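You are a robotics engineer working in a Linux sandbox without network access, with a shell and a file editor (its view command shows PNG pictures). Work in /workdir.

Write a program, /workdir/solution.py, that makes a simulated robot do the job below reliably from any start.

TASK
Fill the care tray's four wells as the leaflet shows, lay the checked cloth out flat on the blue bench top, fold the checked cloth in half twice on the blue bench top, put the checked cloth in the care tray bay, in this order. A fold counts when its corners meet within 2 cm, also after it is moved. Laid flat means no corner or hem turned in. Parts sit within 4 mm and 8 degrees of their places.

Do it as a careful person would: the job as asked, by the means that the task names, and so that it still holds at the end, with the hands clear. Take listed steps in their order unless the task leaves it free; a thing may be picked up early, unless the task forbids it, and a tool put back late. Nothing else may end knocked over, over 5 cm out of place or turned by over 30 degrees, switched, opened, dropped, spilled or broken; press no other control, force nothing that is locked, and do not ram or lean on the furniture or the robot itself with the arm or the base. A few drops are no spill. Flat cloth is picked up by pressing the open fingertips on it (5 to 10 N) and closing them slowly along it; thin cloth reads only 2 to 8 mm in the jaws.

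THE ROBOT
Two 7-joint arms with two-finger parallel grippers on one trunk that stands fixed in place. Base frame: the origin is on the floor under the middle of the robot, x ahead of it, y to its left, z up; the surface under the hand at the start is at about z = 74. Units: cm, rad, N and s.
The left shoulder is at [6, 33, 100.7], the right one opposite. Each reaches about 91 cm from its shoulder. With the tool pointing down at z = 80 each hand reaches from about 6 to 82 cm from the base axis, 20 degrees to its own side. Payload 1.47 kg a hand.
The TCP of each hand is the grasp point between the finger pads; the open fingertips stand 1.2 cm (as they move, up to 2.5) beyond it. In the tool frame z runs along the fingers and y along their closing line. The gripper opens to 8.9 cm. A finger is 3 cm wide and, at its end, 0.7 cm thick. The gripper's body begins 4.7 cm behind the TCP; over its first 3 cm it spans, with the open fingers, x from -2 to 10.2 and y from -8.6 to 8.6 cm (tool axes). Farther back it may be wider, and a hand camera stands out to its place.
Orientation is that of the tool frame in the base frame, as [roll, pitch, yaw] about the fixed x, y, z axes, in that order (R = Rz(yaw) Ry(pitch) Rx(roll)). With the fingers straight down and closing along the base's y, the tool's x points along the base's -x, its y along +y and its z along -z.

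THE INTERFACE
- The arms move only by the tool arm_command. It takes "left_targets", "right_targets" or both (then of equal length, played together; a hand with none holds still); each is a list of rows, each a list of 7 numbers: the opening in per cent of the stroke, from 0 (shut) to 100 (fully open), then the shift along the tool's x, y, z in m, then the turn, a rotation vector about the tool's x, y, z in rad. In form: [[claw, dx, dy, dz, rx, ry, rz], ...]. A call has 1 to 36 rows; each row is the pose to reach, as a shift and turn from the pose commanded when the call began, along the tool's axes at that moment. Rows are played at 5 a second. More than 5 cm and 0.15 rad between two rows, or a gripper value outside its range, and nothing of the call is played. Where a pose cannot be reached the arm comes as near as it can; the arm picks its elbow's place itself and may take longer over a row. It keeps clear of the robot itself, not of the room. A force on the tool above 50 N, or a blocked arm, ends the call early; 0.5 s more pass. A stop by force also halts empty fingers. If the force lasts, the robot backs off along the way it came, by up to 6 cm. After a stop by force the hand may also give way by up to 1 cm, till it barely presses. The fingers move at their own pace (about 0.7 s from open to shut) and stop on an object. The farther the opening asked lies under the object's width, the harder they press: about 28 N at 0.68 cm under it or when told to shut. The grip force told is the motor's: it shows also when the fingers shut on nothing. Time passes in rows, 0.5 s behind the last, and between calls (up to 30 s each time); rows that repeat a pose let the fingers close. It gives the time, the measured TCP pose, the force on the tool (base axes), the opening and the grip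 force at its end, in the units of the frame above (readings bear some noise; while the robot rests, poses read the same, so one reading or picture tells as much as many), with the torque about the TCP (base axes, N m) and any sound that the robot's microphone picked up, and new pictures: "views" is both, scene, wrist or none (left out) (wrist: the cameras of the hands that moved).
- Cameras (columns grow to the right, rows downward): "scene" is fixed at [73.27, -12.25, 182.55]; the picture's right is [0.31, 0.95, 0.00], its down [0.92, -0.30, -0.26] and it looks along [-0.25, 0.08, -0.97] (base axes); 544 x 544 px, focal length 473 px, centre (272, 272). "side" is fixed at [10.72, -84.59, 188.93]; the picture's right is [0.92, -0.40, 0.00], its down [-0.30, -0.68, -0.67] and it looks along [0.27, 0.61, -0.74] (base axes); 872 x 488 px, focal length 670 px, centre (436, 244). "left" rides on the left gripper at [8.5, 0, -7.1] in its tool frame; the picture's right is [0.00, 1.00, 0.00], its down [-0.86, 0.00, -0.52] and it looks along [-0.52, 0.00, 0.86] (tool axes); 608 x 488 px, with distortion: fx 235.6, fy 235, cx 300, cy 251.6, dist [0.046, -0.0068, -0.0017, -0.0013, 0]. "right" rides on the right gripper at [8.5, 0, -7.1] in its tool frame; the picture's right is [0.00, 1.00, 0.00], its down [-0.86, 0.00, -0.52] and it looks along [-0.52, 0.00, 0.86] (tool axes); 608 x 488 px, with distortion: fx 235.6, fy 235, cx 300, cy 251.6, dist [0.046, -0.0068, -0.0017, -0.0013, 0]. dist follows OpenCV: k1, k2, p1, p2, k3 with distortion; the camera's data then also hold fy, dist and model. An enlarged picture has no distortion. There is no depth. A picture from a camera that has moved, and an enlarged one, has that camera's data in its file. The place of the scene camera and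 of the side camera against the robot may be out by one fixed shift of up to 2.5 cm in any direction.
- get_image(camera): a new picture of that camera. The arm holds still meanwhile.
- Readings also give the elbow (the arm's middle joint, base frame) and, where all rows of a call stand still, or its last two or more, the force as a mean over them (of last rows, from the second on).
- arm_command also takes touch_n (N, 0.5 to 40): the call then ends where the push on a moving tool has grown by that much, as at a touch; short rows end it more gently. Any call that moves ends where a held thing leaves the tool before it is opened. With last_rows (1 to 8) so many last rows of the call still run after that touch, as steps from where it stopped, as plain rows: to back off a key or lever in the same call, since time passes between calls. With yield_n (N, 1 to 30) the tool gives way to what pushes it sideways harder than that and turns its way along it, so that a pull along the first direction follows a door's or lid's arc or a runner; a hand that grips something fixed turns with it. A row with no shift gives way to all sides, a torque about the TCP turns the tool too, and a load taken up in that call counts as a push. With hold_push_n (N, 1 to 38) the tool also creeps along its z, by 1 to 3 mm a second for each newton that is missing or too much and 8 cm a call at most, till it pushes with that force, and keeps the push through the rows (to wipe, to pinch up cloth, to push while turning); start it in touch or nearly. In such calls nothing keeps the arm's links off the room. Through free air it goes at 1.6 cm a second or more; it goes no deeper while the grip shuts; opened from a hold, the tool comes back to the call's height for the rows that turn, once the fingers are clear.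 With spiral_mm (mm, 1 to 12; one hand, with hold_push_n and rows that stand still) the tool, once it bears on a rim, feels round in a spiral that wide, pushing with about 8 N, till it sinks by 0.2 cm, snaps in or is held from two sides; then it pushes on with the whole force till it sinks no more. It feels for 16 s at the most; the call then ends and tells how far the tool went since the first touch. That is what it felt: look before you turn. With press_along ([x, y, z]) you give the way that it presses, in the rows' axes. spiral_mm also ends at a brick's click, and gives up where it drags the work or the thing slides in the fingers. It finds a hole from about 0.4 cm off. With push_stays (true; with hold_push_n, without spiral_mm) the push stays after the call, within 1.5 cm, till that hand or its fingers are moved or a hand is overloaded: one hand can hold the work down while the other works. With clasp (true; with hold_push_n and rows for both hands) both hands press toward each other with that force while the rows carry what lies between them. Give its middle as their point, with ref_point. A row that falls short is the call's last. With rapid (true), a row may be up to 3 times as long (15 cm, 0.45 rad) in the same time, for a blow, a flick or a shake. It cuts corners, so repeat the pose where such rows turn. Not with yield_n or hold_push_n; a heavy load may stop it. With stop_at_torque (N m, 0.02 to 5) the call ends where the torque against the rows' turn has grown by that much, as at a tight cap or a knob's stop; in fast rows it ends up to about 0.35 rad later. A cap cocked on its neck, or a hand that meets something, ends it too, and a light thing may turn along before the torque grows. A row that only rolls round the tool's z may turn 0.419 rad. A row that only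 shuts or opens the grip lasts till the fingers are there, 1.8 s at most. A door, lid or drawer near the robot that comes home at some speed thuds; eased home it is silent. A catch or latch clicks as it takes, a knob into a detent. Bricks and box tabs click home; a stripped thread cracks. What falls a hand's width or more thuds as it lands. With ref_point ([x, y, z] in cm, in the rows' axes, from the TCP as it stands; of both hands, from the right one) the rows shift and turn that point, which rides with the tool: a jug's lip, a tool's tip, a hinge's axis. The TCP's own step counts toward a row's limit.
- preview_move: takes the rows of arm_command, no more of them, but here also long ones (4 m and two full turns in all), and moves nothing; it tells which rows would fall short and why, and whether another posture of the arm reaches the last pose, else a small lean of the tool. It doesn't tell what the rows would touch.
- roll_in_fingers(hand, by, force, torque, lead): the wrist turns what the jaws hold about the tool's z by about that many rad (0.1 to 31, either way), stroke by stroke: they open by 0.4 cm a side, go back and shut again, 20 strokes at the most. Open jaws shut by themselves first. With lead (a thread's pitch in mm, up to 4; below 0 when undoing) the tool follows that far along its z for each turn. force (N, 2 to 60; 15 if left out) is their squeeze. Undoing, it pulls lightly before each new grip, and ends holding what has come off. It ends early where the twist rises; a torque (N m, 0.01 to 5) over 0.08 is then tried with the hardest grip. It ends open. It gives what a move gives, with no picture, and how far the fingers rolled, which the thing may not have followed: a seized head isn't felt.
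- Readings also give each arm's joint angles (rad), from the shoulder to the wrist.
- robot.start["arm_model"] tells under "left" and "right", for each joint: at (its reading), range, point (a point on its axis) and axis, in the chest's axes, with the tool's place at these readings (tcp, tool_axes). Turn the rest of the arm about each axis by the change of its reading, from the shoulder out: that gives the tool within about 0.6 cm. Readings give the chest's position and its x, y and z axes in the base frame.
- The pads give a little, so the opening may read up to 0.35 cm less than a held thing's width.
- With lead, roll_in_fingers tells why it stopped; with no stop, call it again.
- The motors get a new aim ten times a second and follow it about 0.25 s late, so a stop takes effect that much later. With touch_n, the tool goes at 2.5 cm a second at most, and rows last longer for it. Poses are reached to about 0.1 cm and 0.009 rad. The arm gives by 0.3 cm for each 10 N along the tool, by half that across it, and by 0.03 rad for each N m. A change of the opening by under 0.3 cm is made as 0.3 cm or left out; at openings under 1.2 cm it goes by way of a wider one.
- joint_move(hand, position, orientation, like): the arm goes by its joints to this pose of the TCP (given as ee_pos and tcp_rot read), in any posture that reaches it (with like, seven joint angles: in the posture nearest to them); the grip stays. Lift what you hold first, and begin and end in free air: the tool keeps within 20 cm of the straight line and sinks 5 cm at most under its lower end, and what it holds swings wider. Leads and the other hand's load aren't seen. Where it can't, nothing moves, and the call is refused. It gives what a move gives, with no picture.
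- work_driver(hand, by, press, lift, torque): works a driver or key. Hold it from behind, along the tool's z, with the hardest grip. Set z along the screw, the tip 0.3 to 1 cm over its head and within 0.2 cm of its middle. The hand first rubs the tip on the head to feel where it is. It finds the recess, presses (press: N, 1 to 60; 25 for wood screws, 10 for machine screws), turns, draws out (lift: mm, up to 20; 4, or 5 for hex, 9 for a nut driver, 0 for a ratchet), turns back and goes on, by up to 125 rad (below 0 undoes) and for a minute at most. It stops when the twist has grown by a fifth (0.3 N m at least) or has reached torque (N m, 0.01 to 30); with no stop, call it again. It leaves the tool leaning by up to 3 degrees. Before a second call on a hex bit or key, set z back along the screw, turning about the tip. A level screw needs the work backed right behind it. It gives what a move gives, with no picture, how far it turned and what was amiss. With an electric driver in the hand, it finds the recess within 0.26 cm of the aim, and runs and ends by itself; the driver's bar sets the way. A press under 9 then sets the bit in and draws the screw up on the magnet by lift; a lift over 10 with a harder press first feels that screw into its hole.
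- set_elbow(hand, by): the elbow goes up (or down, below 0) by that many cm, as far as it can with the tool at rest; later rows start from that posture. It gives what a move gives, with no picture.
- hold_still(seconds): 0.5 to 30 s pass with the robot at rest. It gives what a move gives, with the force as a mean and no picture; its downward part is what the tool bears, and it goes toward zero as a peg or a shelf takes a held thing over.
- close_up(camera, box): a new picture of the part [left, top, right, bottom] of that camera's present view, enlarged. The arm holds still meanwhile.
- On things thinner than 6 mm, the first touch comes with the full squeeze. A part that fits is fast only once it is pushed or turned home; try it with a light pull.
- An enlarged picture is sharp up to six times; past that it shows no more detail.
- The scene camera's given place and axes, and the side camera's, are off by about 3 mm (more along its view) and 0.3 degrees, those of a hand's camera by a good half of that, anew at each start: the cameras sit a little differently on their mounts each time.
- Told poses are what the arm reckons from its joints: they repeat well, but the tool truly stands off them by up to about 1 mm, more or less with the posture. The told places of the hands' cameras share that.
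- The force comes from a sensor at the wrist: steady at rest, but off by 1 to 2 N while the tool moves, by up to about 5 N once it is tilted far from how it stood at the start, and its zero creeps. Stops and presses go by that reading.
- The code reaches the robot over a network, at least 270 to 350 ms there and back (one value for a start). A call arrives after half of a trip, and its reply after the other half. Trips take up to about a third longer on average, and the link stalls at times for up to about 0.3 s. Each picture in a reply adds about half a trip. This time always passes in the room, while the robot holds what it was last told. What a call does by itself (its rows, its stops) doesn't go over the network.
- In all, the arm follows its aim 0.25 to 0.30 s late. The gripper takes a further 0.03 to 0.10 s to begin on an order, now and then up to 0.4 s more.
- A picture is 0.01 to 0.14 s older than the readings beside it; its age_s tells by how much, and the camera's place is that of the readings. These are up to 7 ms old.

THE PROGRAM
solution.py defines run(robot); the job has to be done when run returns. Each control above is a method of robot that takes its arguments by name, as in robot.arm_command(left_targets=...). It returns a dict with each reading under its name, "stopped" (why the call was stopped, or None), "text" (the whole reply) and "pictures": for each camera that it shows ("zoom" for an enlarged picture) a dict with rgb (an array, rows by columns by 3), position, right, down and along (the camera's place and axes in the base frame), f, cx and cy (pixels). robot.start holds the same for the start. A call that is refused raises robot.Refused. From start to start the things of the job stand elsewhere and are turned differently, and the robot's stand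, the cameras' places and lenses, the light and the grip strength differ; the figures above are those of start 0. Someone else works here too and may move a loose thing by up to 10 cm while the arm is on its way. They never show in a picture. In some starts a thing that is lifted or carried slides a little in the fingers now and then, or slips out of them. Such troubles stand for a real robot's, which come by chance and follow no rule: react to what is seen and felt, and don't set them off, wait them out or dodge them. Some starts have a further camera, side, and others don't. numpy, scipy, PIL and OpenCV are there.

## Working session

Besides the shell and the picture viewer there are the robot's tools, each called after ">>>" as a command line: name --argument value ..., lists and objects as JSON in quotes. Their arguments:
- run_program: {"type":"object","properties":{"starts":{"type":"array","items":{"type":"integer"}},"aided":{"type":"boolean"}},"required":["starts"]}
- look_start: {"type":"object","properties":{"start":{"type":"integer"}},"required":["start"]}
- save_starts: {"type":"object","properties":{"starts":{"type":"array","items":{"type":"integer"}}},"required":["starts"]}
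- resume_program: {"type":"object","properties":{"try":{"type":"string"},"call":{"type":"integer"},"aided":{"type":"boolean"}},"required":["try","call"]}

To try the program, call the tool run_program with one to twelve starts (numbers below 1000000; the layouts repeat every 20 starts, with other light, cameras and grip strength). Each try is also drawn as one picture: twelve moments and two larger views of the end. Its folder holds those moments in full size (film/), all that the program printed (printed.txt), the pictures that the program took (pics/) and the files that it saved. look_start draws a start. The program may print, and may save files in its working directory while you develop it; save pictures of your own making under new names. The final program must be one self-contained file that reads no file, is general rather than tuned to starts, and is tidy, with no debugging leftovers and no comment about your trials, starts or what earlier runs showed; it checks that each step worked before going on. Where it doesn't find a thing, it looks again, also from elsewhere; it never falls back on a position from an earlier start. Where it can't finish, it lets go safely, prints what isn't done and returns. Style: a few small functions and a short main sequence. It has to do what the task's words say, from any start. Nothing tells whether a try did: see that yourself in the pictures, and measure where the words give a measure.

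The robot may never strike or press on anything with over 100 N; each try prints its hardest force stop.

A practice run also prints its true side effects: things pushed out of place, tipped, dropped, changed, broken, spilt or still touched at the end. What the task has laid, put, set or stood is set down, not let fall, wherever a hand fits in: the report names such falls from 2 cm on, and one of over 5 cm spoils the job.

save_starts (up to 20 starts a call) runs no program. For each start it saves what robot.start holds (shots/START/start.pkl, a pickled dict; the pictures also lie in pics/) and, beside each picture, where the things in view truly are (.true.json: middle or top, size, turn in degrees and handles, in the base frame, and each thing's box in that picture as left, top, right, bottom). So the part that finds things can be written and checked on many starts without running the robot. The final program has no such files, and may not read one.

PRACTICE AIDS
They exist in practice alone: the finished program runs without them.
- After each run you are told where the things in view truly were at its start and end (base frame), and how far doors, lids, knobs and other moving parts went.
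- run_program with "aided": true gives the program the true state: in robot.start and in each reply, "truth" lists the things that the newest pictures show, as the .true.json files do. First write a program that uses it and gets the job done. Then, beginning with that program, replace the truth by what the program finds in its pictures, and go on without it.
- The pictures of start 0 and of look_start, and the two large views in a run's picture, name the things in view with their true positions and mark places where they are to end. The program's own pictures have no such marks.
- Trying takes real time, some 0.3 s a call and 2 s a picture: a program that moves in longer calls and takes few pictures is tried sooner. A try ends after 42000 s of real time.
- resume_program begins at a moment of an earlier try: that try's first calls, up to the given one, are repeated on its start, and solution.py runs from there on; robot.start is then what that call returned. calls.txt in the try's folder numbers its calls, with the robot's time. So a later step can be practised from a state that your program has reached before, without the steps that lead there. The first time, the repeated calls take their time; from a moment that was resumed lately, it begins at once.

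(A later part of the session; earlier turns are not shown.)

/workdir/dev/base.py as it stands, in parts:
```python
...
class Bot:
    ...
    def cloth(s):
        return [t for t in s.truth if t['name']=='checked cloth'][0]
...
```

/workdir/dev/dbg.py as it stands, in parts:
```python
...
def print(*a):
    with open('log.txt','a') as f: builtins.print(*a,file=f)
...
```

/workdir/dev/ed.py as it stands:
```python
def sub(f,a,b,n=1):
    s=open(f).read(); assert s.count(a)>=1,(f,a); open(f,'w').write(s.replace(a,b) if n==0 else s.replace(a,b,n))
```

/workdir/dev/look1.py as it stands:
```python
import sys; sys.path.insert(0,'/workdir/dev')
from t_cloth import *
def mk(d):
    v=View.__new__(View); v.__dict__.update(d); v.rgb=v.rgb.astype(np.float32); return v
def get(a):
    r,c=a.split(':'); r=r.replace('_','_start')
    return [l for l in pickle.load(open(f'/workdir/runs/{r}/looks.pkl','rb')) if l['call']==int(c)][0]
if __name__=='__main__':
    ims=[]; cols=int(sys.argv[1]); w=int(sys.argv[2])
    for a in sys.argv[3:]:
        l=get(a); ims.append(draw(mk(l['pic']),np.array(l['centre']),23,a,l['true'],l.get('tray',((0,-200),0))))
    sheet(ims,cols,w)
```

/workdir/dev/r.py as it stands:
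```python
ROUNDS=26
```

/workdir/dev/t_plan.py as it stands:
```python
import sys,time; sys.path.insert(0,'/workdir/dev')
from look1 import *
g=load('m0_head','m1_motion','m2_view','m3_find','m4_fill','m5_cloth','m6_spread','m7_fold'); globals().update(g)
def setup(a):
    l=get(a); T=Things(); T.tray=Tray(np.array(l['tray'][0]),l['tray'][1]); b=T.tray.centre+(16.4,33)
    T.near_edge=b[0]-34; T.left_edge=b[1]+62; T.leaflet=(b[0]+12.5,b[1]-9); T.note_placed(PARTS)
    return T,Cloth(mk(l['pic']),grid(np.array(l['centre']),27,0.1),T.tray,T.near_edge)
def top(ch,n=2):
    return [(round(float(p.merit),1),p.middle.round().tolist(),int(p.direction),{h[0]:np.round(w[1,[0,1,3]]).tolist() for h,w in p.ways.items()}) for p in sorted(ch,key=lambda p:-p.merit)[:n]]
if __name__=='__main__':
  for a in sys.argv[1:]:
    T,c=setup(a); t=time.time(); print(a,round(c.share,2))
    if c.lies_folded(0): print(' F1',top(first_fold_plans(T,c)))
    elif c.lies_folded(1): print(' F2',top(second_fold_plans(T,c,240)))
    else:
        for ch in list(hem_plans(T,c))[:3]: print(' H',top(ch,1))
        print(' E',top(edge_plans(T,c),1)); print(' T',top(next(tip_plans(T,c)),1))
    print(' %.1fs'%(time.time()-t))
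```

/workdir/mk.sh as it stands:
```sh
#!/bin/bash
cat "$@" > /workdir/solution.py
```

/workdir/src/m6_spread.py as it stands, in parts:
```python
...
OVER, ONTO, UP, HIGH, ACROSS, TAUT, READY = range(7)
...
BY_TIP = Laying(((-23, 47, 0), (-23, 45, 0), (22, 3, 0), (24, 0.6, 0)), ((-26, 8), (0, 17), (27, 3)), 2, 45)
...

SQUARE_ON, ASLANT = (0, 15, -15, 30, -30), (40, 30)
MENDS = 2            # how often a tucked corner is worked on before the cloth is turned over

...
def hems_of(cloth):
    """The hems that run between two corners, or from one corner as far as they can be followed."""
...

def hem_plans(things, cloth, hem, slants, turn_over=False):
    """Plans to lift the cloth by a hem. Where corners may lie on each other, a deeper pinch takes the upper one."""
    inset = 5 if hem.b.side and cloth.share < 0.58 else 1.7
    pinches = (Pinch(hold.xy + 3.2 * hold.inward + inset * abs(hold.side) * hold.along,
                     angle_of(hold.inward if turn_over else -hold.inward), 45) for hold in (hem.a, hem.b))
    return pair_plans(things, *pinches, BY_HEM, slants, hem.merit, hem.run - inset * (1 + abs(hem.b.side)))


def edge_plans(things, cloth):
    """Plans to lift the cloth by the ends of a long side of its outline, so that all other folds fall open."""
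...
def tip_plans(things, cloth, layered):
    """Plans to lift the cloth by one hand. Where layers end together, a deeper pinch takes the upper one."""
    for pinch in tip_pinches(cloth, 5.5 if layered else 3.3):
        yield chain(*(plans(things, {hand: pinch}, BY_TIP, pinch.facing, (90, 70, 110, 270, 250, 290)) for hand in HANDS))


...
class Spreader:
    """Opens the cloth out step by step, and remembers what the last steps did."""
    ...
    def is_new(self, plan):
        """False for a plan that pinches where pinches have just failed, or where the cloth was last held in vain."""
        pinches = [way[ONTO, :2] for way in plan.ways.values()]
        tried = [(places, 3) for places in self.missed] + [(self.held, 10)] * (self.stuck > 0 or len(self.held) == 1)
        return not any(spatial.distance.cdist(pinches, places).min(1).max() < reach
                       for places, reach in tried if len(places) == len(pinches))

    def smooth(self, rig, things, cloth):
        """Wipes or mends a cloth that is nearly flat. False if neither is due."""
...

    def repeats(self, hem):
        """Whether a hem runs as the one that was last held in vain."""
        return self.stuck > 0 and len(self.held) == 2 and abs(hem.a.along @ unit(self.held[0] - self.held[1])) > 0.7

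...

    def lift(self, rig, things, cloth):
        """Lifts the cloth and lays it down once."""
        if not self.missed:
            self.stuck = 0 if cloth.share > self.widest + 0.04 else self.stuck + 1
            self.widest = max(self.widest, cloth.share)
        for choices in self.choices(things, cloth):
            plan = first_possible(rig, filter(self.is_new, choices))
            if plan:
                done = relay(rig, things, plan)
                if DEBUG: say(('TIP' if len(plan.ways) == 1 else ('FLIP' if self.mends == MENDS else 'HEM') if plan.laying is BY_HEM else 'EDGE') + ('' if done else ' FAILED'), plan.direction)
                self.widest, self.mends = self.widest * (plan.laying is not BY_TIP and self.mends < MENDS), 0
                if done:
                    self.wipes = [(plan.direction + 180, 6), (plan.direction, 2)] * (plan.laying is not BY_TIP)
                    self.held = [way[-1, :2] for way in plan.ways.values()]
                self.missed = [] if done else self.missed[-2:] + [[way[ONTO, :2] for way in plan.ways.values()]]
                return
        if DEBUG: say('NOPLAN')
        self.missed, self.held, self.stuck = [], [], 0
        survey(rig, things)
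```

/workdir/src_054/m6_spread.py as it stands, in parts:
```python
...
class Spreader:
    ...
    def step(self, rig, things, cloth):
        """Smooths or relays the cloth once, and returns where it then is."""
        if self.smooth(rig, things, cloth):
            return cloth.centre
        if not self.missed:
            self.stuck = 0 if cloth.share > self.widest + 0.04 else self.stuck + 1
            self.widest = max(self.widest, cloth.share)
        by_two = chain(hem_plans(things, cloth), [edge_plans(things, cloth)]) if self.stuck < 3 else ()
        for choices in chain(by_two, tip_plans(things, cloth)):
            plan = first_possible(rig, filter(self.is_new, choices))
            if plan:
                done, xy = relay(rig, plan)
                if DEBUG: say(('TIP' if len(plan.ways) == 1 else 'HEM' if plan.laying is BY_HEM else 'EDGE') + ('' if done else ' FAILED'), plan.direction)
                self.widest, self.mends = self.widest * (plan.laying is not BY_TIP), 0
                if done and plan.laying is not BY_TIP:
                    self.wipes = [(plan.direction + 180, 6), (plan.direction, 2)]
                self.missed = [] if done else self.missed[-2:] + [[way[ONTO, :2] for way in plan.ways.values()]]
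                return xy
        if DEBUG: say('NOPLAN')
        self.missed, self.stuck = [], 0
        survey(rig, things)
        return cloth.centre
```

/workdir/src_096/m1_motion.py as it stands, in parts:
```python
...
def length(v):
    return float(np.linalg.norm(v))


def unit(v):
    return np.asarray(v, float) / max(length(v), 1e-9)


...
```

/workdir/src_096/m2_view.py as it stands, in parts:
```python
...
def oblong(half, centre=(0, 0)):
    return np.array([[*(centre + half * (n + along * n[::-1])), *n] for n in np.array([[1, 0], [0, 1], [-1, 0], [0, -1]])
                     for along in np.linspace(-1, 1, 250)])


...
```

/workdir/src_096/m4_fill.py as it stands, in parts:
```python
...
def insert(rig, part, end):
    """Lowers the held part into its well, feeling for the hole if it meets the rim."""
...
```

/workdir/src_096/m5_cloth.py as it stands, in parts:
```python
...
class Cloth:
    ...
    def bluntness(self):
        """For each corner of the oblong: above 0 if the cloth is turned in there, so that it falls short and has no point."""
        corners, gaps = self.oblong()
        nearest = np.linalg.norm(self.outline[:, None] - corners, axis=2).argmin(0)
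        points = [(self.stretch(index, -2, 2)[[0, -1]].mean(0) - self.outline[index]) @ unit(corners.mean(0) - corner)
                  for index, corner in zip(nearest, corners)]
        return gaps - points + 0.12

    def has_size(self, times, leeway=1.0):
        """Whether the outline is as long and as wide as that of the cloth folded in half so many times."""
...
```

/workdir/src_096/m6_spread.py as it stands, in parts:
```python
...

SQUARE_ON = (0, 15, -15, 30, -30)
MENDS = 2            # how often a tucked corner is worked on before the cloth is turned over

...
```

```bash
cd /workdir && cat > /tmp/e5.py <<'EOF'
import sys; sys.path.insert(0,'dev')
from ed import sub
f='src/m6_spread.py'
sub(f,"SQUARE_ON, ASLANT = (0, 15, -15, 30, -30), (40, 30)\n","SQUARE_ON = (0, 15, -15, 30, -30)\n")
sub(f,"def hem_plans(things, cloth, hem, slants, turn_over=False):","def hem_plans(things, cloth, hem, turn_over=False):")
sub(f,"BY_HEM, slants, hem.merit","BY_HEM, SQUARE_ON, hem.merit")
s=open(f).read(); a=s.index('    def repeats('); b=s.index('    def lift(')
s=s[:a]+'''    def choices(self, things, cloth, turn_over):
        """Groups of plans, the best first: by two hands while that opens the cloth wider, else by one."""
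        hems = sorted(hems_of(cloth), key=lambda hem: -hem.merit)
        if turn_over:
            tuck = cloth.oblong()[0][np.argmax(cloth.bluntness())]
            yield from (hem_plans(things, cloth, hem, turn_over) for hem in hems
                        if min(length(hem.a.xy - tuck), length(hem.b.xy - tuck)) > 10)
        if self.stuck < 3:
            yield from (hem_plans(things, cloth, hem) for hem in hems)
            yield edge_plans(things, cloth)
        yield from tip_plans(things, cloth, layered=len(self.held) == 1 or cloth.has_size(2, leeway=3))

'''+s[b:]
open(f,'w').write(s)
sub(f,'''        """Lifts the cloth and lays it down once."""''','''        """Lifts the cloth and lays it down once; upside down if a small tuck will not come out."""''')
sub(f,'''        for choices in self.choices(things, cloth):''','''        turn_over = cloth.share > 0.93 and (self.stuck > 0 or self.mends == MENDS)
        for choices in self.choices(things, cloth, turn_over):''')
sub(f,"('FLIP' if self.mends == MENDS else 'HEM')","('FLIP' if turn_over else 'HEM')")
sub(f,"(plan.laying is not BY_TIP and self.mends < MENDS), 0","(plan.laying is not BY_TIP and not turn_over), 0")
sub(f,'''        """False for a plan that pinches where pinches have just failed, or where the cloth was last held in vain."""
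        pinches = [way[ONTO, :2] for way in plan.ways.values()]
''','''        """False for a plan that pinches where pinches have just failed, or where the cloth was last held in vain.
        A fold that stayed in a wide open cloth also stays when that is held by the opposite side."""
        pinches = [way[ONTO, :2] for way in plan.ways.values()]
        if self.stuck and self.widest > 0.65 and len(pinches) == len(self.held) == 2:
            if abs(unit(np.subtract(*pinches)) @ unit(np.subtract(*self.held))) > 0.7:
                return False
''')
EOF
python3 /tmp/e5.py; cat > dev/t_ch.py <<'EOF'
from t_plan import *
for a,mends,stuck in (('096_104:264',0,1),('096_104:281',0,1),('096_109:150',0,1),('096_109:168',0,1),('096_116:191',0,1),('084_100:235',2,0),('096_105:128',0,1),('096_104:451',0,1)):
    T,c=setup(a); S=Spreader(); S.mends=mends; S.stuck=stuck; S.widest=c.share; S.held=[np.array([100,0.]),np.array([100,30.])]; t=time.time()
    for ch in S.choices(T,c,c.share>.93):
        p=top(filter(S.is_new,ch),1)
        if p: break
    print(a,round(c.share,2),p,round(time.time()-t,1))
EOF
python3 dev/t_ch.py
```

```text
096_104:264 0.82 [(-1.5, [54.0, 16.0], 0, {'l': [65.0, -7.0, -8.0], 'r': [38.0, -3.0, -8.0]})] 2.8
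096_104:281 0.84 [(-2.0, [52.0, 16.0], 180, {'r': [72.0, -2.0, 349.0], 'l': [45.0, 4.0, 349.0]})] 2.5
096_109:150 0.83 [(2.2, [58.0, 6.0], 0, {'r': [38.0, -4.0, 4.0], 'l': [67.0, -3.0, 2.0]})] 1.8
096_109:168 0.8 [(-0.3, [58.0, 6.0], 0, {'r': [45.0, 0.0, -1.0], 'l': [71.0, -1.0, -2.0]})] 3.1
096_116:191 0.97 [(1.5, [54.0, 4.0], 70, {'l': [42.0, 16.0, 322.0]})] 13.3
084_100:235 1.02 [(3.1, [48.0, 16.0], 0, {'l': [31.0, 1.0, 357.0], 'r': [61.0, -0.0, 182.0]})] 1.5
096_105:128 0.71 [(1.7, [54.0, 1.0], 180, {'r': [63.0, -10.0, 346.0], 'l': [40.0, -2.0, 327.0]})] 0.7
096_104:451 0.73 [(-11.4, [52.0, 13.0], 180, {'r': [63.0, -4.0, 349.0], 'l': [41.0, 0.0, 349.0]})] 1.9
```

```bash
cd /workdir && cat > /tmp/e6.py <<'EOF'
import sys; sys.path.insert(0,'dev')
from ed import sub
f='src/m6_spread.py'
sub(f,'''self.mends == MENDS)
        for choices''','''self.mends == MENDS)
        if turn_over:
            self.widest, self.stuck = 0, 0
        for choices''')
sub(f,"(plan.laying is not BY_TIP and not turn_over), 0","(plan.laying is not BY_TIP), 0")
EOF
python3 /tmp/e6.py; echo "ROUNDS=30" > dev/r.py; ./mk.sh src/m[0-7]*.py dev/dbg.py dev/r.py; cat > dev/names.py <<'EOF'
import ast,builtins,sys,symtable
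src=open(sys.argv[1] if len(sys.argv)>1 else '/workdir/solution.py').read()
top=symtable.symtable(src,'s','exec'); defined={s.get_name() for s in top.get_symbols() if s.is_assigned() or s.is_imported() or s.is_namespace()}
used=set()
def walk(t):
    for s in t.get_symbols():
        if s.is_referenced() and (s.is_global() or t is top): used.add(s.get_name())
    for c in t.get_children(): walk(c)
walk(top)
print('undefined',sorted(used-defined-set(dir(builtins)))); print('unused',sorted(defined-used))
EOF
python3 dev/names.py
```

```text
undefined ['a', 'h', 'rig', 'xy']
unused ['HIGH', 'fz', 'run', 'top']
```

>>> run_program --starts '[114,115,117,119,120,121,122,123,124,129,136,138]' --aided true

```text
start 114: the program ran to its end; ended at 575 s after 253 calls; force stops 0; side effects: none; picture: runs/103_start114/film.png
truly, at the start (base frame, cm): flax oil bottle middle [65.8, -35.6, 78.9], turned -26.0 degrees; wax tin middle [60.5, -18.3, 75.7], turned -52.0 degrees; scouring salt jar middle [64.8, -49.4, 77.5], turned 51.0 degrees; pot brush middle [66.2, -27.4, 77.5], turned -119.0 degrees; checked cloth middle [49.0, 21.6, 75.9], its own corners [[45.1, 26.1, 74.1], [38.6, 19.4, 75.3], [56.1, 23.6, 74.1], [57.4, 30.6, 74.2]], 24% lying open; blue bench top top [58.0, -5.0, 74.0], turned -90.0 degrees; care tray bay top [38.5, -38.0, 74.6], turned -90.0 degrees
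truly, at the end (base frame, cm): flax oil bottle middle [52.4, -29.8, 80.3], turned 37.0 degrees; wax tin middle [52.4, -35.4, 77.1], turned 143.0 degrees; scouring salt jar middle [52.4, -40.9, 78.9], turned 116.0 degrees; pot brush middle [52.3, -46.1, 78.9], turned -59.0 degrees; checked cloth middle [38.0, -37.5, 75.0], its own corners [[30.0, -29.4, 75.8], [30.6, -29.7, 74.7], [30.3, -29.2, 74.9], [30.1, -29.1, 75.0]], 25% lying open; blue bench top top [58.0, -5.0, 74.0], turned -90.0 degrees; care tray bay top [38.5, -38.0, 74.6], turned -90.0 degrees; care tray middle [41.6, -38.0, 75.4], turned -90.0 degrees
filled 73 144.1; 83: 25% TIP 90; 102: 39% EDGE 0; 120: 87% WIPE 6; 131: 94% WIPE 2; 142: 98% HEM 180; 159: 95% WIPE 6; 170: 101% WIPE 2; 181: 101% FOLD1 240; 200: 51% (0.4) FOLD2 195; 221: 26% (1.5) TOW 0.48; 235: 26% (0.8) SEATED 4;

start 115: the program ran to its end; ended at 617 s after 258 calls; force stops 0; side effects: none; picture: runs/103_start115/film.png
truly, at the start (base frame, cm): flax oil bottle middle [71.7, -16.9, 78.9], turned -38.0 degrees; wax tin middle [71.6, 1.9, 75.7], turned -160.0 degrees; scouring salt jar middle [73.5, -24.1, 77.5], turned -94.0 degrees; pot brush middle [73.0, -32.9, 77.5], turned -25.0 degrees; checked cloth middle [54.7, 46.0, 75.8], its own corners [[47.7, 47.4, 74.1], [45.6, 38.4, 74.8], [60.8, 50.8, 74.1], [57.3, 58.5, 74.3]], 27% lying open; blue bench top top [68.0, 10.0, 74.0], turned -90.0 degrees; care tray bay top [48.5, -23.0, 74.6], turned -90.0 degrees; pizza box lid flap middle [55.0, -94.5, 74.1], turned to 0.0 degrees (shut 90.0, open 0.0)
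truly, at the end (base frame, cm): flax oil bottle middle [62.5, -14.6, 80.3], turned -43.0 degrees; wax tin middle [62.4, -20.2, 77.1], turned -117.0 degrees; scouring salt jar middle [62.4, -25.9, 78.9], turned -91.0 degrees; pot brush middle [62.4, -31.2, 78.9], turned -26.0 degrees; checked cloth middle [48.9, -22.5, 75.0], its own corners [[56.7, -14.7, 74.7], [56.9, -14.3, 75.1], [57.0, -14.3, 74.8], [56.5, -14.3, 74.8]], 24% lying open; blue bench top top [68.0, 10.0, 74.0], turned -90.0 degrees; care tray bay top [48.5, -23.0, 74.6], turned -90.0 degrees; care tray middle [51.6, -23.0, 75.4], turned -90.0 degrees
truly, parts that move: pizza box lid flap turns from 90 (shut) to 0 (open) degrees: 0 at the start, 0 to 0 on the way, 0 at the end
filled 68 131.6; 75: 28% TIP 90; 92: 51% HEM 0; 110: 85% HEM 180; 127: 96% WIPE 6; 138: 100% WIPE 2; 149: 101% MEND 1.5; 163: 98% WIPE 4; 174: 101% WIPE 2; 185: 101% FOLD1 120; 204: 52% (0.4) FOLD2 195; 225: 26% (0.9) TOW 0.43; 240: 26% (0.5) SEATED 4;

start 117: the program ran to its end; ended at 610 s after 252 calls; force stops 0; side effects: none; picture: runs/103_start117/film.png
truly, at the start (base frame, cm): flax oil bottle middle [67.9, -46.8, 78.9], turned -32.0 degrees; wax tin middle [68.1, -21.4, 75.7], turned -21.0 degrees; scouring salt jar middle [67.8, -31.3, 77.5], turned -122.0 degrees; pot brush middle [67.3, -1.6, 77.5], turned -2.0 degrees; checked cloth middle [48.3, 26.1, 75.8], its own corners [[45.8, 30.2, 74.1], [37.9, 27.8, 75.6], [54.4, 24.2, 74.1], [57.2, 31.8, 74.1]], 24% lying open; blue bench top top [63.0, 0.0, 74.0], turned -90.0 degrees; care tray bay top [43.6, -33.0, 74.6], turned -90.0 degrees; care tray middle [46.6, -33.0, 75.4], turned -90.0 degrees; leaflet middle [85.6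, -24.5, 87.3], turned -93.0 degrees
truly, at the end (base frame, cm): flax oil bottle middle [57.4, -24.7, 80.3], turned -28.0 degrees; wax tin middle [57.4, -30.3, 77.1], turned -21.0 degrees; scouring salt jar middle [57.4, -35.9, 78.9], turned -123.0 degrees; pot brush middle [57.4, -41.3, 78.9], turned 1.0 degrees; checked cloth middle [43.6, -32.3, 75.0], its own corners [[51.9, -25.1, 74.7], [51.6, -24.7, 75.2], [51.6, -24.4, 75.0], [52.0, -24.5, 74.9]], 27% lying open; blue bench top top [63.0, 0.0, 74.0], turned -90.0 degrees; care tray bay top [43.5, -33.0, 74.6], turned -90.0 degrees; care tray middle [46.6, -33.0, 75.4], turned -90.0 degrees
filled 69 140.0; 79: 25% TIP 90; 100: 36% EDGE FAILED 180; 120: 33% EDGE 180; 140: 53% HEM 0; 157: 93% WIPE 6; 168: 101% WIPE 2; 179: 102% FOLD1 120; 198: 51% (0.2) FOLD2 195; 219: 27% (1.0) TOW 0.45; 234: 26% (0.8) SEATED 4;

start 119: the program ran to its end; ended at 575 s after 244 calls; force stops 0; side effects: none; picture: runs/103_start119/film.png
truly, at the start (base frame, cm): flax oil bottle middle [61.1, -17.9, 78.9], turned -168.0 degrees; wax tin middle [51.5, 2.6, 75.7], turned -166.0 degrees; scouring salt jar middle [61.0, -25.8, 77.5], turned 122.0 degrees; pot brush middle [60.5, -9.3, 77.5], turned 4.0 degrees; checked cloth middle [50.3, 42.5, 75.8], its own corners [[46.0, 46.9, 74.1], [38.4, 42.2, 75.3], [55.3, 41.5, 74.1], [60.0, 50.5, 74.6]], 26% lying open; blue bench top top [58.0, 10.0, 74.0], turned -90.0 degrees; care tray bay top [38.5, -23.0, 74.6], turned -90.0 degrees; care tray middle [41.6, -23.0, 75.4], turned -90.0 degrees; leaflet middle [81.3, -19.9, 87.3], turned -90.0 degrees
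truly, at the end (base frame, cm): flax oil bottle middle [52.5, -14.8, 80.3], turned -163.0 degrees; wax tin middle [52.5, -20.2, 77.1], turned -145.0 degrees; scouring salt jar middle [52.5, -25.9, 78.9], turned 44.0 degrees; pot brush middle [52.5, -31.1, 78.9], turned -80.0 degrees; checked cloth middle [39.3, -22.6, 75.0], its own corners [[48.0, -15.2, 75.4], [47.6, -14.9, 75.2], [47.5, -14.7, 74.9], [47.2, -15.3, 74.7]], 27% lying open; blue bench top top [58.0, 10.0, 74.0], turned -90.0 degrees; care tray bay top [38.5, -23.0, 74.6], turned -90.0 degrees; care tray middle [41.6, -23.0, 75.4], turned -90.0 degrees
filled 68 135.8; 75: 27% TIP 90; 94: 36% EDGE 180; 114: 46% HEM FAILED 0; 133: 95% HEM 165; 150: 96% WIPE 6; 161: 102% WIPE 2; 172: 103% FOLD1 120; 191: 52% (0.3) FOLD2 195; 212: 27% (1.1) TOW 0.56; 226: 26% (0.8) SEATED 4;

start 120: the program ran to its end; ended at 541 s after 223 calls; force stops 0; side effects: none; picture: runs/103_start120/film.png
truly, at the start (base frame, cm): flax oil bottle middle [57.7, -36.8, 78.9], turned -12.0 degrees; wax tin middle [56.4, -3.4, 75.7], turned 177.0 degrees; scouring salt jar middle [47.9, -3.6, 77.5], turned -53.0 degrees; pot brush middle [53.1, -12.7, 77.5], turned 180.0 degrees; checked cloth middle [46.1, 40.6, 75.6], its own corners [[41.1, 45.5, 74.1], [33.6, 39.7, 74.9], [54.0, 40.8, 74.1], [52.5, 50.4, 74.1]], 29% lying open; blue bench top top [53.0, 5.0, 74.0], turned -90.0 degrees; care tray bay top [33.5, -28.0, 74.6], turned -90.0 degrees; care tray middle [36.6, -28.0, 75.4], turned -90.0 degrees; leaflet middle [75.8, -27.3, 87.3], turned -89.0 degrees
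truly, at the end (base frame, cm): flax oil bottle middle [47.4, -19.8, 80.3], turned -8.0 degrees; wax tin middle [47.5, -25.2, 77.1], turned 46.0 degrees; scouring salt jar middle [47.4, -30.9, 78.9], turned -49.0 degrees; pot brush middle [47.4, -36.1, 78.9], turned 66.0 degrees; checked cloth middle [33.7, -27.5, 75.0], its own corners [[41.8, -20.0, 74.7], [41.9, -20.1, 76.1], [42.1, -19.6, 74.8], [41.6, -19.6, 74.8]], 26% lying open; blue bench top top [53.0, 5.0, 74.0], turned -90.0 degrees; care tray bay top [33.5, -28.0, 74.6], turned -90.0 degrees; care tray middle [36.6, -28.0, 75.4], turned -90.0 degrees; leaflet middle [75.8, -27.3, 87.3], turned -89.0 degrees
filled 68 142.0; 75: 29% TIP 90; 94: 35% HEM 0; 112: 77% HEM 180; 129: 98% WIPE 5; 140: 102% WIPE 2; 151: 102% FOLD1 120; 170: 52% (0.5) FOLD2 195; 191: 27% (0.8) TOW 0.43; 205: 26% (0.6) SEATED 4;

start 121: the program ran to its end; ended at 551 s after 240 calls; force stops 0; side effects: none; picture: runs/103_start121/film.png
truly, at the start (base frame, cm): flax oil bottle middle [58.6, -4.9, 78.9], turned -87.0 degrees; wax tin middle [47.1, -9.7, 75.7], turned -107.0 degrees; scouring salt jar middle [55.4, -44.1, 77.5], turned 109.0 degrees; pot brush middle [59.6, -28.4, 77.5], turned 105.0 degrees; checked cloth middle [46.2, 34.8, 75.7], its own corners [[42.6, 39.3, 74.1], [34.9, 35.6, 74.7], [52.7, 34.6, 74.7], [55.0, 43.2, 74.1]], 28% lying open; blue bench top top [53.0, 5.0, 74.0], turned -90.0 degrees; care tray bay top [33.6, -28.0, 74.6], turned -90.0 degrees; care tray middle [36.6, -28.0, 75.4], turned -90.0 degrees; leaflet middle [75.9, -28.8, 87.3], turned -90.0 degrees
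truly, at the end (base frame, cm): flax oil bottle middle [47.6, -19.6, 80.3], turned -84.0 degrees; wax tin middle [47.5, -25.4, 77.1], turned 123.0 degrees; scouring salt jar middle [47.6, -30.9, 78.9], turned 110.0 degrees; pot brush middle [47.5, -36.1, 78.9], turned 110.0 degrees; checked cloth middle [33.9, -27.8, 75.0], its own corners [[42.6, -20.3, 75.3], [41.9, -19.9, 75.2], [42.2, -20.0, 74.9], [42.0, -20.5, 74.7]], 26% lying open; blue bench top top [53.0, 5.0, 74.0], turned -90.0 degrees; care tray bay top [33.6, -28.0, 74.6], turned -90.0 degrees; care tray middle [36.6, -28.0, 75.4], turned -90.0 degrees; leaflet middle [75.9, -28.8, 87.3], turned -90.0 degrees
filled 68 133.1; 73: 29% TIP 90; 92: 39% EDGE FAILED 180; 108: 39% EDGE 180; 128: 48% HEM 0; 146: 93% WIPE 6; 157: 98% WIPE 2; 168: 100% FOLD1 120; 187: 52% (0.4) FOLD2 195; 208: 26% (1.3) TOW 0.49; 222: 26% (0.8) SEATED 4;

start 122: the program ran to its end; ended at 629 s after 262 calls; force stops 0; side effects: none; picture: runs/103_start122/film.png
truly, at the start (base frame, cm): flax oil bottle middle [59.7, -39.8, 78.9], turned 18.0 degrees; wax tin middle [56.9, 8.3, 75.7], turned 19.0 degrees; scouring salt jar middle [65.5, -24.8, 77.5], turned 177.0 degrees; pot brush middle [59.8, -3.4, 77.5], turned -91.0 degrees; checked cloth middle [58.6, 44.3, 75.7], its own corners [[53.2, 51.0, 74.1], [46.3, 44.6, 75.2], [68.2, 44.4, 74.1], [64.5, 54.7, 74.1]], 28% lying open; blue bench top top [63.0, 10.0, 74.0], turned -90.0 degrees; care tray bay top [43.5, -23.0, 74.6], turned -90.0 degrees; care tray middle [46.6, -23.0, 75.4], turned -90.0 degrees
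truly, at the end (base frame, cm): flax oil bottle middle [57.5, -14.7, 80.3], turned 11.0 degrees; wax tin middle [57.4, -20.3, 77.1], turned -70.0 degrees; scouring salt jar middle [57.4, -25.8, 78.9], turned -120.0 degrees; pot brush middle [57.5, -31.0, 78.9], turned -152.0 degrees; checked cloth middle [43.9, -23.0, 75.0], its own corners [[52.1, -15.3, 74.9], [52.5, -15.3, 75.0], [52.7, -15.8, 75.1], [51.8, -15.6, 74.7]], 26% lying open; blue bench top top [63.0, 10.0, 74.0], turned -90.0 degrees; care tray bay top [43.5, -23.0, 74.6], turned -90.0 degrees; care tray middle [46.6, -23.0, 75.4], turned -90.0 degrees
filled 68 135.4; 75: 28% TIP 90; 92: 32% EDGE 180; 112: 42% EDGE 180; 132: 46% HEM 0; 150: 55% HEM 180; 168: 95% WIPE 6; 179: 100% WIPE 2; 190: 100% FOLD1 120; 209: 52% (0.3) FOLD2 195; 230: 27% (1.3) TOW 0.56; 244: 26% (0.9) SEATED 4;

start 123: the program ran to its end; ended at 904 s after 374 calls; force stops 0; side effects: none; picture: runs/103_start123/film.png
truly, at the start (base frame, cm): flax oil bottle middle [66.1, -22.9, 78.9], turned -64.0 degrees; wax tin middle [69.4, -8.2, 75.7], turned 157.0 degrees; scouring salt jar middle [65.4, -45.6, 77.5], turned -87.0 degrees; pot brush middle [64.6, -38.9, 77.5], turned -122.0 degrees; checked cloth middle [44.5, 33.4, 75.7], its own corners [[41.4, 37.7, 74.1], [33.1, 35.7, 74.9], [51.4, 32.4, 74.1], [55.0, 39.3, 74.1]], 27% lying open; blue bench top top [58.0, 0.0, 74.0], turned -90.0 degrees; care tray bay top [38.5, -33.0, 74.6], turned -90.0 degrees; care tray middle [41.6, -33.0, 75.4], turned -90.0 degrees; leaflet middle [80.8, -37.1, 87.3], turned -91.0 degrees
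truly, at the end (base frame, cm): flax oil bottle middle [52.5, -24.8, 80.3], turned -13.0 degrees; wax tin middle [52.5, -30.3, 77.1], turned -4.0 degrees; scouring salt jar middle [52.5, -35.9, 78.9], turned -85.0 degrees; pot brush middle [52.5, -41.2, 78.9], turned -85.0 degrees; checked cloth middle [38.0, -33.0, 75.0], its own corners [[30.8, -24.7, 74.7], [30.7, -25.2, 76.1], [30.9, -23.9, 75.3], [31.1, -24.1, 74.7]], 26% lying open; blue bench top top [58.0, 0.0, 74.0], turned -90.0 degrees; care tray bay top [38.5, -33.0, 74.6], turned -90.0 degrees; care tray middle [41.6, -33.0, 75.4], turned -90.0 degrees
filled 69 133.1; 74: 28% TIP 90; 93: 42% EDGE 0; 113: 47% HEM FAILED 180; 129: 48% EDGE 0; 149: 48% HEM 180; 168: 33% EDGE 0; 188: 47% TIP 90; 206: 39% EDGE 0; 224: 66% HEM 0; 241: 88% WIPE 6; 252: 92% WIPE 2; 263: 94% HEM 180; 280: 93% WIPE 6; 291: 101% WIPE 2; 302: 101% FOLD1 240; 321: 51% (1.1) FOLD2 195; 342: 27% (2.1) TOW 0.48; 356: 26% (1.3) SEATED 4;

start 124: the program ran to its end; ended at 807 s after 325 calls; force stops 0; side effects: none; picture: runs/103_start124/film.png
truly, at the start (base frame, cm): flax oil bottle middle [72.5, -37.0, 78.9], turned 89.0 degrees; wax tin middle [75.0, -29.1, 75.7], turned 40.0 degrees; scouring salt jar middle [75.0, -15.7, 77.5], turned -99.0 degrees; pot brush middle [58.3, 4.4, 77.5], turned -80.0 degrees; checked cloth middle [55.7, 42.4, 75.8], its own corners [[52.4, 47.2, 74.1], [45.4, 43.4, 75.5], [62.3, 42.5, 74.1], [67.7, 47.9, 74.4]], 25% lying open; blue bench top top [68.0, 10.0, 74.0], turned -90.0 degrees; care tray bay top [48.5, -23.0, 74.6], turned -90.0 degrees; pizza box lid flap middle [55.0, -94.5, 74.1], turned to 0.0 degrees (shut 90.0, open 0.0)
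truly, at the end (base frame, cm): flax oil bottle middle [62.5, -14.7, 80.3], turned 92.0 degrees; wax tin middle [62.5, -20.2, 77.1], turned 86.0 degrees; scouring salt jar middle [62.5, -26.0, 78.9], turned -73.0 degrees; pot brush middle [62.4, -31.1, 78.9], turned -78.0 degrees; checked cloth middle [48.7, -22.7, 75.0], its own corners [[56.6, -14.8, 74.7], [56.0, -14.5, 75.4], [56.5, -14.4, 75.1], [55.9, -14.4, 74.8]], 26% lying open; blue bench top top [68.0, 10.0, 74.0], turned -90.0 degrees; care tray bay top [48.5, -23.0, 74.6], turned -90.0 degrees; care tray middle [51.6, -23.0, 75.4], turned -90.0 degrees
truly, parts that move: pizza box lid flap turns from 90 (shut) to 0 (open) degrees: 0 at the start, 0 to 0 on the way, 0 at the end
filled 68 129.2; 75: 27% TIP 90; 97: 30% EDGE FAILED 180; 117: 40% TIP 90; 137: 39% EDGE 0; 157: 46% HEM 180; 174: 77% HEM 180; 191: 89% WIPE 6; 202: 96% WIPE 2; 213: 98% HEM 0; 230: 96% WIPE 6; 241: 101% WIPE 2; 252: 102% FOLD1 120; 271: 52% (0.6) FOLD2 195; 292: 27% (1.0) TOW 0.43; 307: 26% (0.8) SEATED 4;

start 129: the program ran to its end; ended at 1542 s after 568 calls; force stops 0; side effects: none; picture: runs/103_start129/film.png
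truly, at the start (base frame, cm): flax oil bottle middle [70.5, -28.9, 78.9], turned -106.0 degrees; wax tin middle [72.2, -10.5, 75.7], turned -6.0 degrees; scouring salt jar middle [61.4, -11.1, 77.5], turned -177.0 degrees; pot brush middle [69.2, -43.8, 77.5], turned 105.0 degrees; checked cloth middle [55.7, 36.2, 75.7], its own corners [[48.5, 40.3, 74.1], [44.8, 31.4, 75.0], [59.8, 41.4, 77.7], [57.6, 47.1, 74.1]], 23% lying open; blue bench top top [68.0, 5.0, 74.0], turned -90.0 degrees; care tray bay top [48.5, -28.0, 74.6], turned -90.0 degrees; care tray middle [51.6, -28.0, 75.4], turned -90.0 degrees
truly, at the end (base frame, cm): flax oil bottle middle [62.5, -19.8, 80.3], turned -39.0 degrees; wax tin middle [62.5, -25.2, 77.1], turned 136.0 degrees; scouring salt jar middle [62.5, -31.0, 78.9], turned 32.0 degrees; pot brush middle [62.5, -36.1, 78.9], turned 105.0 degrees; checked cloth middle [50.6, 8.6, 74.4], its own corners [[63.2, -2.2, 74.1], [41.1, -4.4, 74.5], [35.2, 24.4, 74.1], [66.8, 24.8, 74.8]], 82% lying open; blue bench top top [68.0, 5.0, 74.0], turned -90.0 degrees; care tray bay top [48.5, -28.0, 74.6], turned -90.0 degrees; care tray middle [51.6, -28.0, 75.4], turned -90.0 degrees
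filled 70 144.5; 75: 25% TIP 90; 94: 40% EDGE 180; 114: 48% EDGE 180; 134: 45% EDGE FAILED 0; 150: 53% EDGE FAILED 0; 166: 54% HEM 0; 183: 91% WIPE 6; 194: 96% WIPE 2; 205: 96% HEM 0; 222: 92% WIPE 6; 233: 97% WIPE 2; 244: 97% FLIP 180; 261: 82% HEM 0; 279: 81% TIP 90; 297: 45% TIP 90; 317: 48% TIP 90; 336: 55% HEM 180; 354: 50% EDGE 0; 372: 85% HEM 0; 390: 83% HEM 180; 408: 85% EDGE 195; 426: 88% WIPE 6; 437: 96% HEM 180; 455: 85% TIP 90; 473: 45% EDGE 0; 491: 56% HEM 180; 509: 82% HEM 0; 526: 86% WIPE 6; 537: 89% WIPE 2; 548: 89% HEM 180; UNDONE; 566: 83% TROUBLE debug cap;

start 136: the program ran to its end; ended at 1116 s after 477 calls; force stops 0; side effects: none; picture: runs/103_start136/film.png
truly, at the start (base frame, cm): flax oil bottle middle [62.7, -53.4, 78.9], turned -92.0 degrees; wax tin middle [70.2, -21.3, 75.7], turned -35.0 degrees; scouring salt jar middle [73.4, -40.7, 77.5], turned 75.0 degrees; pot brush middle [71.9, -33.2, 77.5], turned 45.0 degrees; checked cloth middle [55.4, 29.1, 75.6], its own corners [[51.5, 32.3, 74.1], [43.6, 29.0, 75.2], [61.8, 28.1, 74.1], [64.4, 37.7, 74.3]], 27% lying open; blue bench top top [68.0, -5.0, 74.0], turned -90.0 degrees; care tray bay top [48.5, -38.0, 74.6], turned -90.0 degrees
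truly, at the end (base frame, cm): flax oil bottle middle [62.5, -29.8, 80.3], turned -92.0 degrees; wax tin middle [62.4, -35.2, 77.1], turned -126.0 degrees; scouring salt jar middle [62.4, -41.0, 78.9], turned 71.0 degrees; pot brush middle [62.5, -46.3, 78.9], turned 35.0 degrees; checked cloth middle [52.3, 2.5, 74.1], its own corners [[35.6, 19.4, 74.1], [69.4, 19.1, 74.1], [68.8, -14.6, 74.1], [35.9, -13.7, 74.1]], 98% lying open; blue bench top top [68.0, -5.0, 74.0], turned -90.0 degrees; care tray bay top [48.5, -38.0, 74.6], turned -90.0 degrees; care tray middle [51.6, -38.0, 75.4], turned -90.0 degrees
filled 74 140.3; 81: 26% TIP 90; 100: 30% EDGE 0; 120: 47% HEM 180; 138: 96% WIPE 6; 149: 101% WIPE 2; 160: 107% FOLD1 240; 179: 54% (4.0) UNDONE; 181: 54% (4.0) HEM 0; 199: 98% WIPE 6; 210: 107% WIPE 2; 221: 102% FOLD1 240; 240: 53% (0.5) UNDONE; 242: 54% (0.5) HEM 0; 259: 94% WIPE 6; 270: 107% WIPE 2; 281: 102% MEND 1.6; 308: 105% WIPE 4; 319: 102% WIPE 2; 330: 102% FOLD1 240; 349: 53% (0.2) UNDONE; 351: 54% (0.2) HEM 0; 368: 96% WIPE 6; 379: 108% WIPE 2; 390: 102% FOLD1 240; 409: 53% (0.3) UNDONE; 411: 54% (0.3) HEM 0; 428: 96% WIPE 6; 439: 108% WIPE 2; 450: 102% MEND 1.6; 464: 105% WIPE 4; 475: 102% TROUBLE debug cap;

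start 138: the program ran to its end; ended at 1292 s after 486 calls; force stops 0; side effects: none; picture: runs/103_start138/film.png
truly, at the start (base frame, cm): flax oil bottle middle [55.9, -57.5, 78.9], turned 161.0 degrees; wax tin middle [53.2, -23.1, 75.7], turned 21.0 degrees; scouring salt jar middle [59.1, -49.4, 77.5], turned -178.0 degrees; pot brush middle [61.5, -9.0, 77.5], turned -175.0 degrees; checked cloth middle [41.6, 27.5, 75.8], its own corners [[38.5, 32.4, 74.1], [30.9, 29.7, 75.2], [48.1, 27.5, 74.9], [52.6, 33.6, 74.1]], 25% lying open; blue bench top top [53.0, -10.0, 74.0], turned -90.0 degrees; care tray bay top [33.6, -43.0, 74.6], turned -90.0 degrees; care tray middle [36.6, -43.0, 75.4], turned -90.0 degrees; leaflet middle [75.7, -46.7, 87.3], turned -90.0 degrees
truly, at the end (base frame, cm): flax oil bottle middle [47.5, -34.8, 80.3], turned 148.0 degrees; wax tin middle [47.5, -40.3, 77.1], turned -11.0 degrees; scouring salt jar middle [47.5, -45.9, 78.9], turned 179.0 degrees; pot brush middle [47.5, -51.2, 78.9], turned -178.0 degrees; checked cloth middle [32.8, -40.0, 75.1], its own corners [[24.9, -31.9, 77.3], [26.5, -32.1, 77.2], [25.8, -32.3, 76.2], [24.9, -32.3, 77.1]], 26% lying open; blue bench top top [53.0, -10.0, 74.0], turned -90.0 degrees; care tray bay top [33.6, -43.0, 74.6], turned -90.0 degrees; care tray middle [36.6, -43.0, 75.4], turned -90.0 degrees; leaflet middle [75.7, -46.7, 87.3], turned -90.0 degrees
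filled 72 135.9; 82: 26% TIP 90; 103: 29% EDGE 180; 121: 69% HEM 0; 138: 94% WIPE 6; 149: 102% WIPE 2; 160: 102% FOLD1 240; 179: 52% (0.6) FOLD2 195; 200: 28% (1.7) UNDONE; 202: 28% (1.7) HEM 180; 222: 33% EDGE FAILED 0; 238: 34% TIP 90; 257: 43% EDGE 0; 277: 61% HEM 180; 294: 87% WIPE 6; 305: 96% WIPE 2; 316: 99% MEND 3.9; 333: 80% HEM 0; 350: 96% WIPE 6; 361: 100% WIPE 2; 372: 102% FOLD1 240; 391: 53% (0.7) FOLD2 195; 412: 28% (2.5) TOW 0.49; 426: 26% (1.6) SEATED 0; TROUBLE the well of the flax oil bottle is not to be seen;
```

```bash
cd /workdir; cp -r src src_103; python3 dev/look1.py 4 470 103_136:160 103_136:179 103_136:240 103_136:379 103_136:281 103_138:200 103_138:412 103_138:426; python3 dev/t_f3.py 103 | cut -d' ' -f1,2,7,12-; cat src/m3_find.py | sed -n 1,140p
```

```text
103_start114 200 o0.41 o0.48 pre 0.4 | inset out/in 3.0 2.9 off out/in -0.4 -0.2 | D 0.8 0.9 B 1.3
103_start115 204 o0.43 o0.68 pre 0.4 | inset out/in 3.0 2.7 off out/in 0.0 -0.2 | D -0.1 1.1 B 0.5
103_start117 198 o0.39 o0.84 pre 0.2 | inset out/in 2.8 2.8 off out/in 0.3 0.1 | D 0.4 0.9 B 0.6
103_start119 191 o0.40 o0.48 pre 0.3 | inset out/in 3.2 3.1 off out/in 0.1 0.2 | D 0.5 0.9 B 0.9
103_start120 170 o0.40 o0.82 pre 0.5 | inset out/in 3.0 3.0 off out/in 0.3 -0.2 | D 0.4 1.3 B 0.7
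103_start121 187 o0.40 o0.43 pre 0.4 | inset out/in 2.8 2.6 off out/in -0.1 -0.2 | D 0.8 1.0 B 1.0
103_start122 209 o0.40 o0.44 pre 0.3 | inset out/in 2.6 2.6 off out/in -0.2 -0.1 | D 0.9 1.1 B 0.9
103_start123 321 o0.39 o0.44 pre 1.1 | inset out/in 3.1 2.9 off out/in 0.6 -0.1 | D 0.7 2.8 B 1.0
103_start124 271 o0.47 o0.66 pre 0.6 | inset out/in 2.9 2.5 off out/in -0.0 -0.3 | D -0.1 1.0 B 0.7
103_start138 179 o0.41 o0.61 pre 0.6 | inset out/in 2.8 2.5 off out/in 0.1 0.2 | D 0.9 1.9 B 1.6
103_start138 391 o0.41 o0.64 pre 0.7 | inset out/in 2.7 2.5 off out/in 0.2 -0.3 | D 0.3 1.6 B 0.6


# ---------------------------------------------------------------- finding the tray and the parts

# Where a part is: its middle, the height of what it rests on, and where its top points if it has fallen over.
Lie = namedtuple("Lie", "xy base fallen")
LOOKOUTS = np.array([(52., -25), (60, -8), (60, -42), (42, -35), (45, 5)])
CLOTH_LOOKOUTS = np.array([(52., 35), (55, 5), (42, -30), (35, 25), (70, 25), (50, 55)])


class Tray(namedtuple("Tray", "centre turn")):
    def place(self, point):
        return self.centre + turned(point, self.turn)

    def distance(self, xy, centre=(0, 0), half=TRAY):
        """How far places lie outside the tray, or outside a given oblong of it."""
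        return (np.abs(turned(xy - self.place(centre), -self.turn)) - half).max(-1)


def find_tray(view, near, reach):
    """The tray by its outline and wells, or None."""
    outline = np.vstack([oblong(TRAY)] + [circle(part.radius + PLAY, part.well) for part in PARTS])
    places = grid(near, reach, 0.2)
    centre, score, turn = max(((*peak(edge_match(view, outline, RIM, places, turn), places), turn)
                               for turn in range(-40, 41, 2)), key=lambda found: found[1])
    return Tray(centre, turn) if score > 0.5 else None


def find_leaflet(view, tray):
    """The x of the leaflet's foot and the y of its left end, or None."""
    places = grid(tray.centre + [TRAY[0] + 37, 0], 35, 0.5)
    warm, _, light = view.tints(places, 0)
    paper = ndimage.binary_closing((warm - 0.1 * light > 0.1) & (light > -2), np.ones((3, 7)))
    paper = ndimage.binary_opening(paper, np.ones((4, 40)))
    rows = np.flatnonzero(paper[:, len(places) // 2])
    if not len(rows):
        return None
    return places[rows[0], 0, 0] - 0.5, places[0, np.flatnonzero(paper[rows[0]:rows[0] + 4].any(0))[-1], 1]


def disc_mean(values, radius, cell, hole=0.0):
    """The mean of a map over a disc or ring round each of its places."""
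    distance = np.linalg.norm(grid(0, radius, cell), axis=2)
    kernel = ((distance <= radius) & (distance >= hole)).astype(np.float32)
    return cv2.filter2D(values.astype(np.float32), -1, kernel / kernel.sum())


def largest(mask):
    labels, count = ndimage.label(mask)
    return labels == 1 + np.argmax(np.bincount(labels.ravel())[1:]) if count else mask


def bare_bench(view, places):
    warm, green, light = view.tints(places, 0)
    return (warm < 0.17) & (np.abs(green) < 0.08) & (light > -1.8)


def bench_top(view, places):
    """Which places lie within the part of the bench that the picture shows."""
    bare = largest(ndimage.binary_opening(bare_bench(view, places), np.ones((7, 7))))
    hull = np.zeros(bare.shape, np.uint8)
    if bare.any():
        cv2.fillConvexPoly(hull, cv2.convexHull(cv2.findNonZero(bare.astype(np.uint8))), 1)
    return hull > 0


def top_colour(part, warm, green, light):
    """How well tints fit a part's cap, lid or knob."""
    if part is BOTTLE:
        return ramp(warm, 0.85, 0.6) * ramp(warm, -0.1, 0.1) * ramp(light, 0.5, 0.2)
    if part is TIN:
        return ramp(green, -0.1, -0.25)
    if part is JAR:
        return ramp(warm - 0.28 * light, -0.1, -0.4)
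    return ramp(warm, 0.2, 0.45) * ramp(warm, 1.5, 1.2) * ramp(green, -0.15, -0.05)


def body_colour(part, warm, green, _):
    if part is BOTTLE:
        return ramp(warm, 0.7, 1.2) * ramp(green, -0.25, -0.15)
    return ramp(warm, 0.2, 0.45) if part is BRUSH else ramp(warm, 0, 0.15)


def rounds_match(view, rounds, base, places):
    return np.mean([edge_match(view, circle(radius), base + height, places) for height, radius in rounds], axis=0)


def likeness(view, part, places, base, fallen):
    """How much the picture looks as if the part stood, or lay that way, at each place."""
    def share(colour, along, size):
        """The share of that colour round the point so far up the part."""
        if fallen is None:
            seen = view.tints(places, base + along)
        else:
            seen = view.tints(places + (along - part.height / 2) * heading(fallen), base + part.radius + 0.5)
        return disc_mean(colour(part, *seen), size, cell_of(places))

    if fallen is None:
        colours = share(top_colour, *part.rounds[0])
        if part in (BOTTLE, BRUSH):
            colours *= ramp(share(body_colour, 0.6 * part.height, part.radius), 0, 0.25 if part is BOTTLE else 0.9)
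        edge = rounds_match(view, part.rounds, base, places)
    else:
        colours = share(top_colour, part.height - 0.7, 0.6)
        for along in (0.8, 0.65 * part.height):
            colours *= ramp(share(body_colour, along, 0.8), 0, 0.7)
        body = oblong(np.array([part.body / 2, part.radius]), ((part.body - part.height) / 2, 0))
        edge = edge_match(view, body[250:], base + part.radius, places, fallen)
    if part is TIN:
        colours = ramp(colours, 0.3, 0.7)
    return colours * ramp(ndimage.maximum_filter(edge, 2), -0.1, 0.65)


class Things:
    """What is known of the bench, the tray, the leaflet, the parts and the cloth's place."""

    def __init__(self):
        self.tray = self.leaflet = None
        self.parts, self.handled, self.placed = {}, set(), set()
        self.near_edge, self.left_edge = np.inf, -np.inf
        self.cloth = CLOTH_LOOKOUTS[0]

    def note_bench(self, view, centre):
        """Widens the known part of the bench by what a picture shows of it."""
        places = grid(centre, 44, 0.4)
        bare = largest(ndimage.binary_opening(bare_bench(view, places), np.ones((4, 4))))
        if bare.any():
            x, y = np.where(bare, places[..., 0], np.inf).min(0), np.where(bare, places[..., 1], -np.inf).max(1)
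            self.near_edge = min(self.near_edge, np.percentile(x[np.isfinite(x)], 25) + 1)
            self.left_edge = max(self.left_edge, np.percentile(y[np.isfinite(y)], 75))

    def note_placed(self, parts):
        self.placed |= set(parts)
        self.parts.update({part: Lie(self.tray.place(part.well), WELL_FLOOR, None) for part in self.placed})

    def others(self, part):
        return {other: lie for other, lie in self.parts.items() if other is not part}

    def footings(self, view, part, places):
        """For the bench, the bay and the block of wells: its height, and how well a part could rest on each place."""
```

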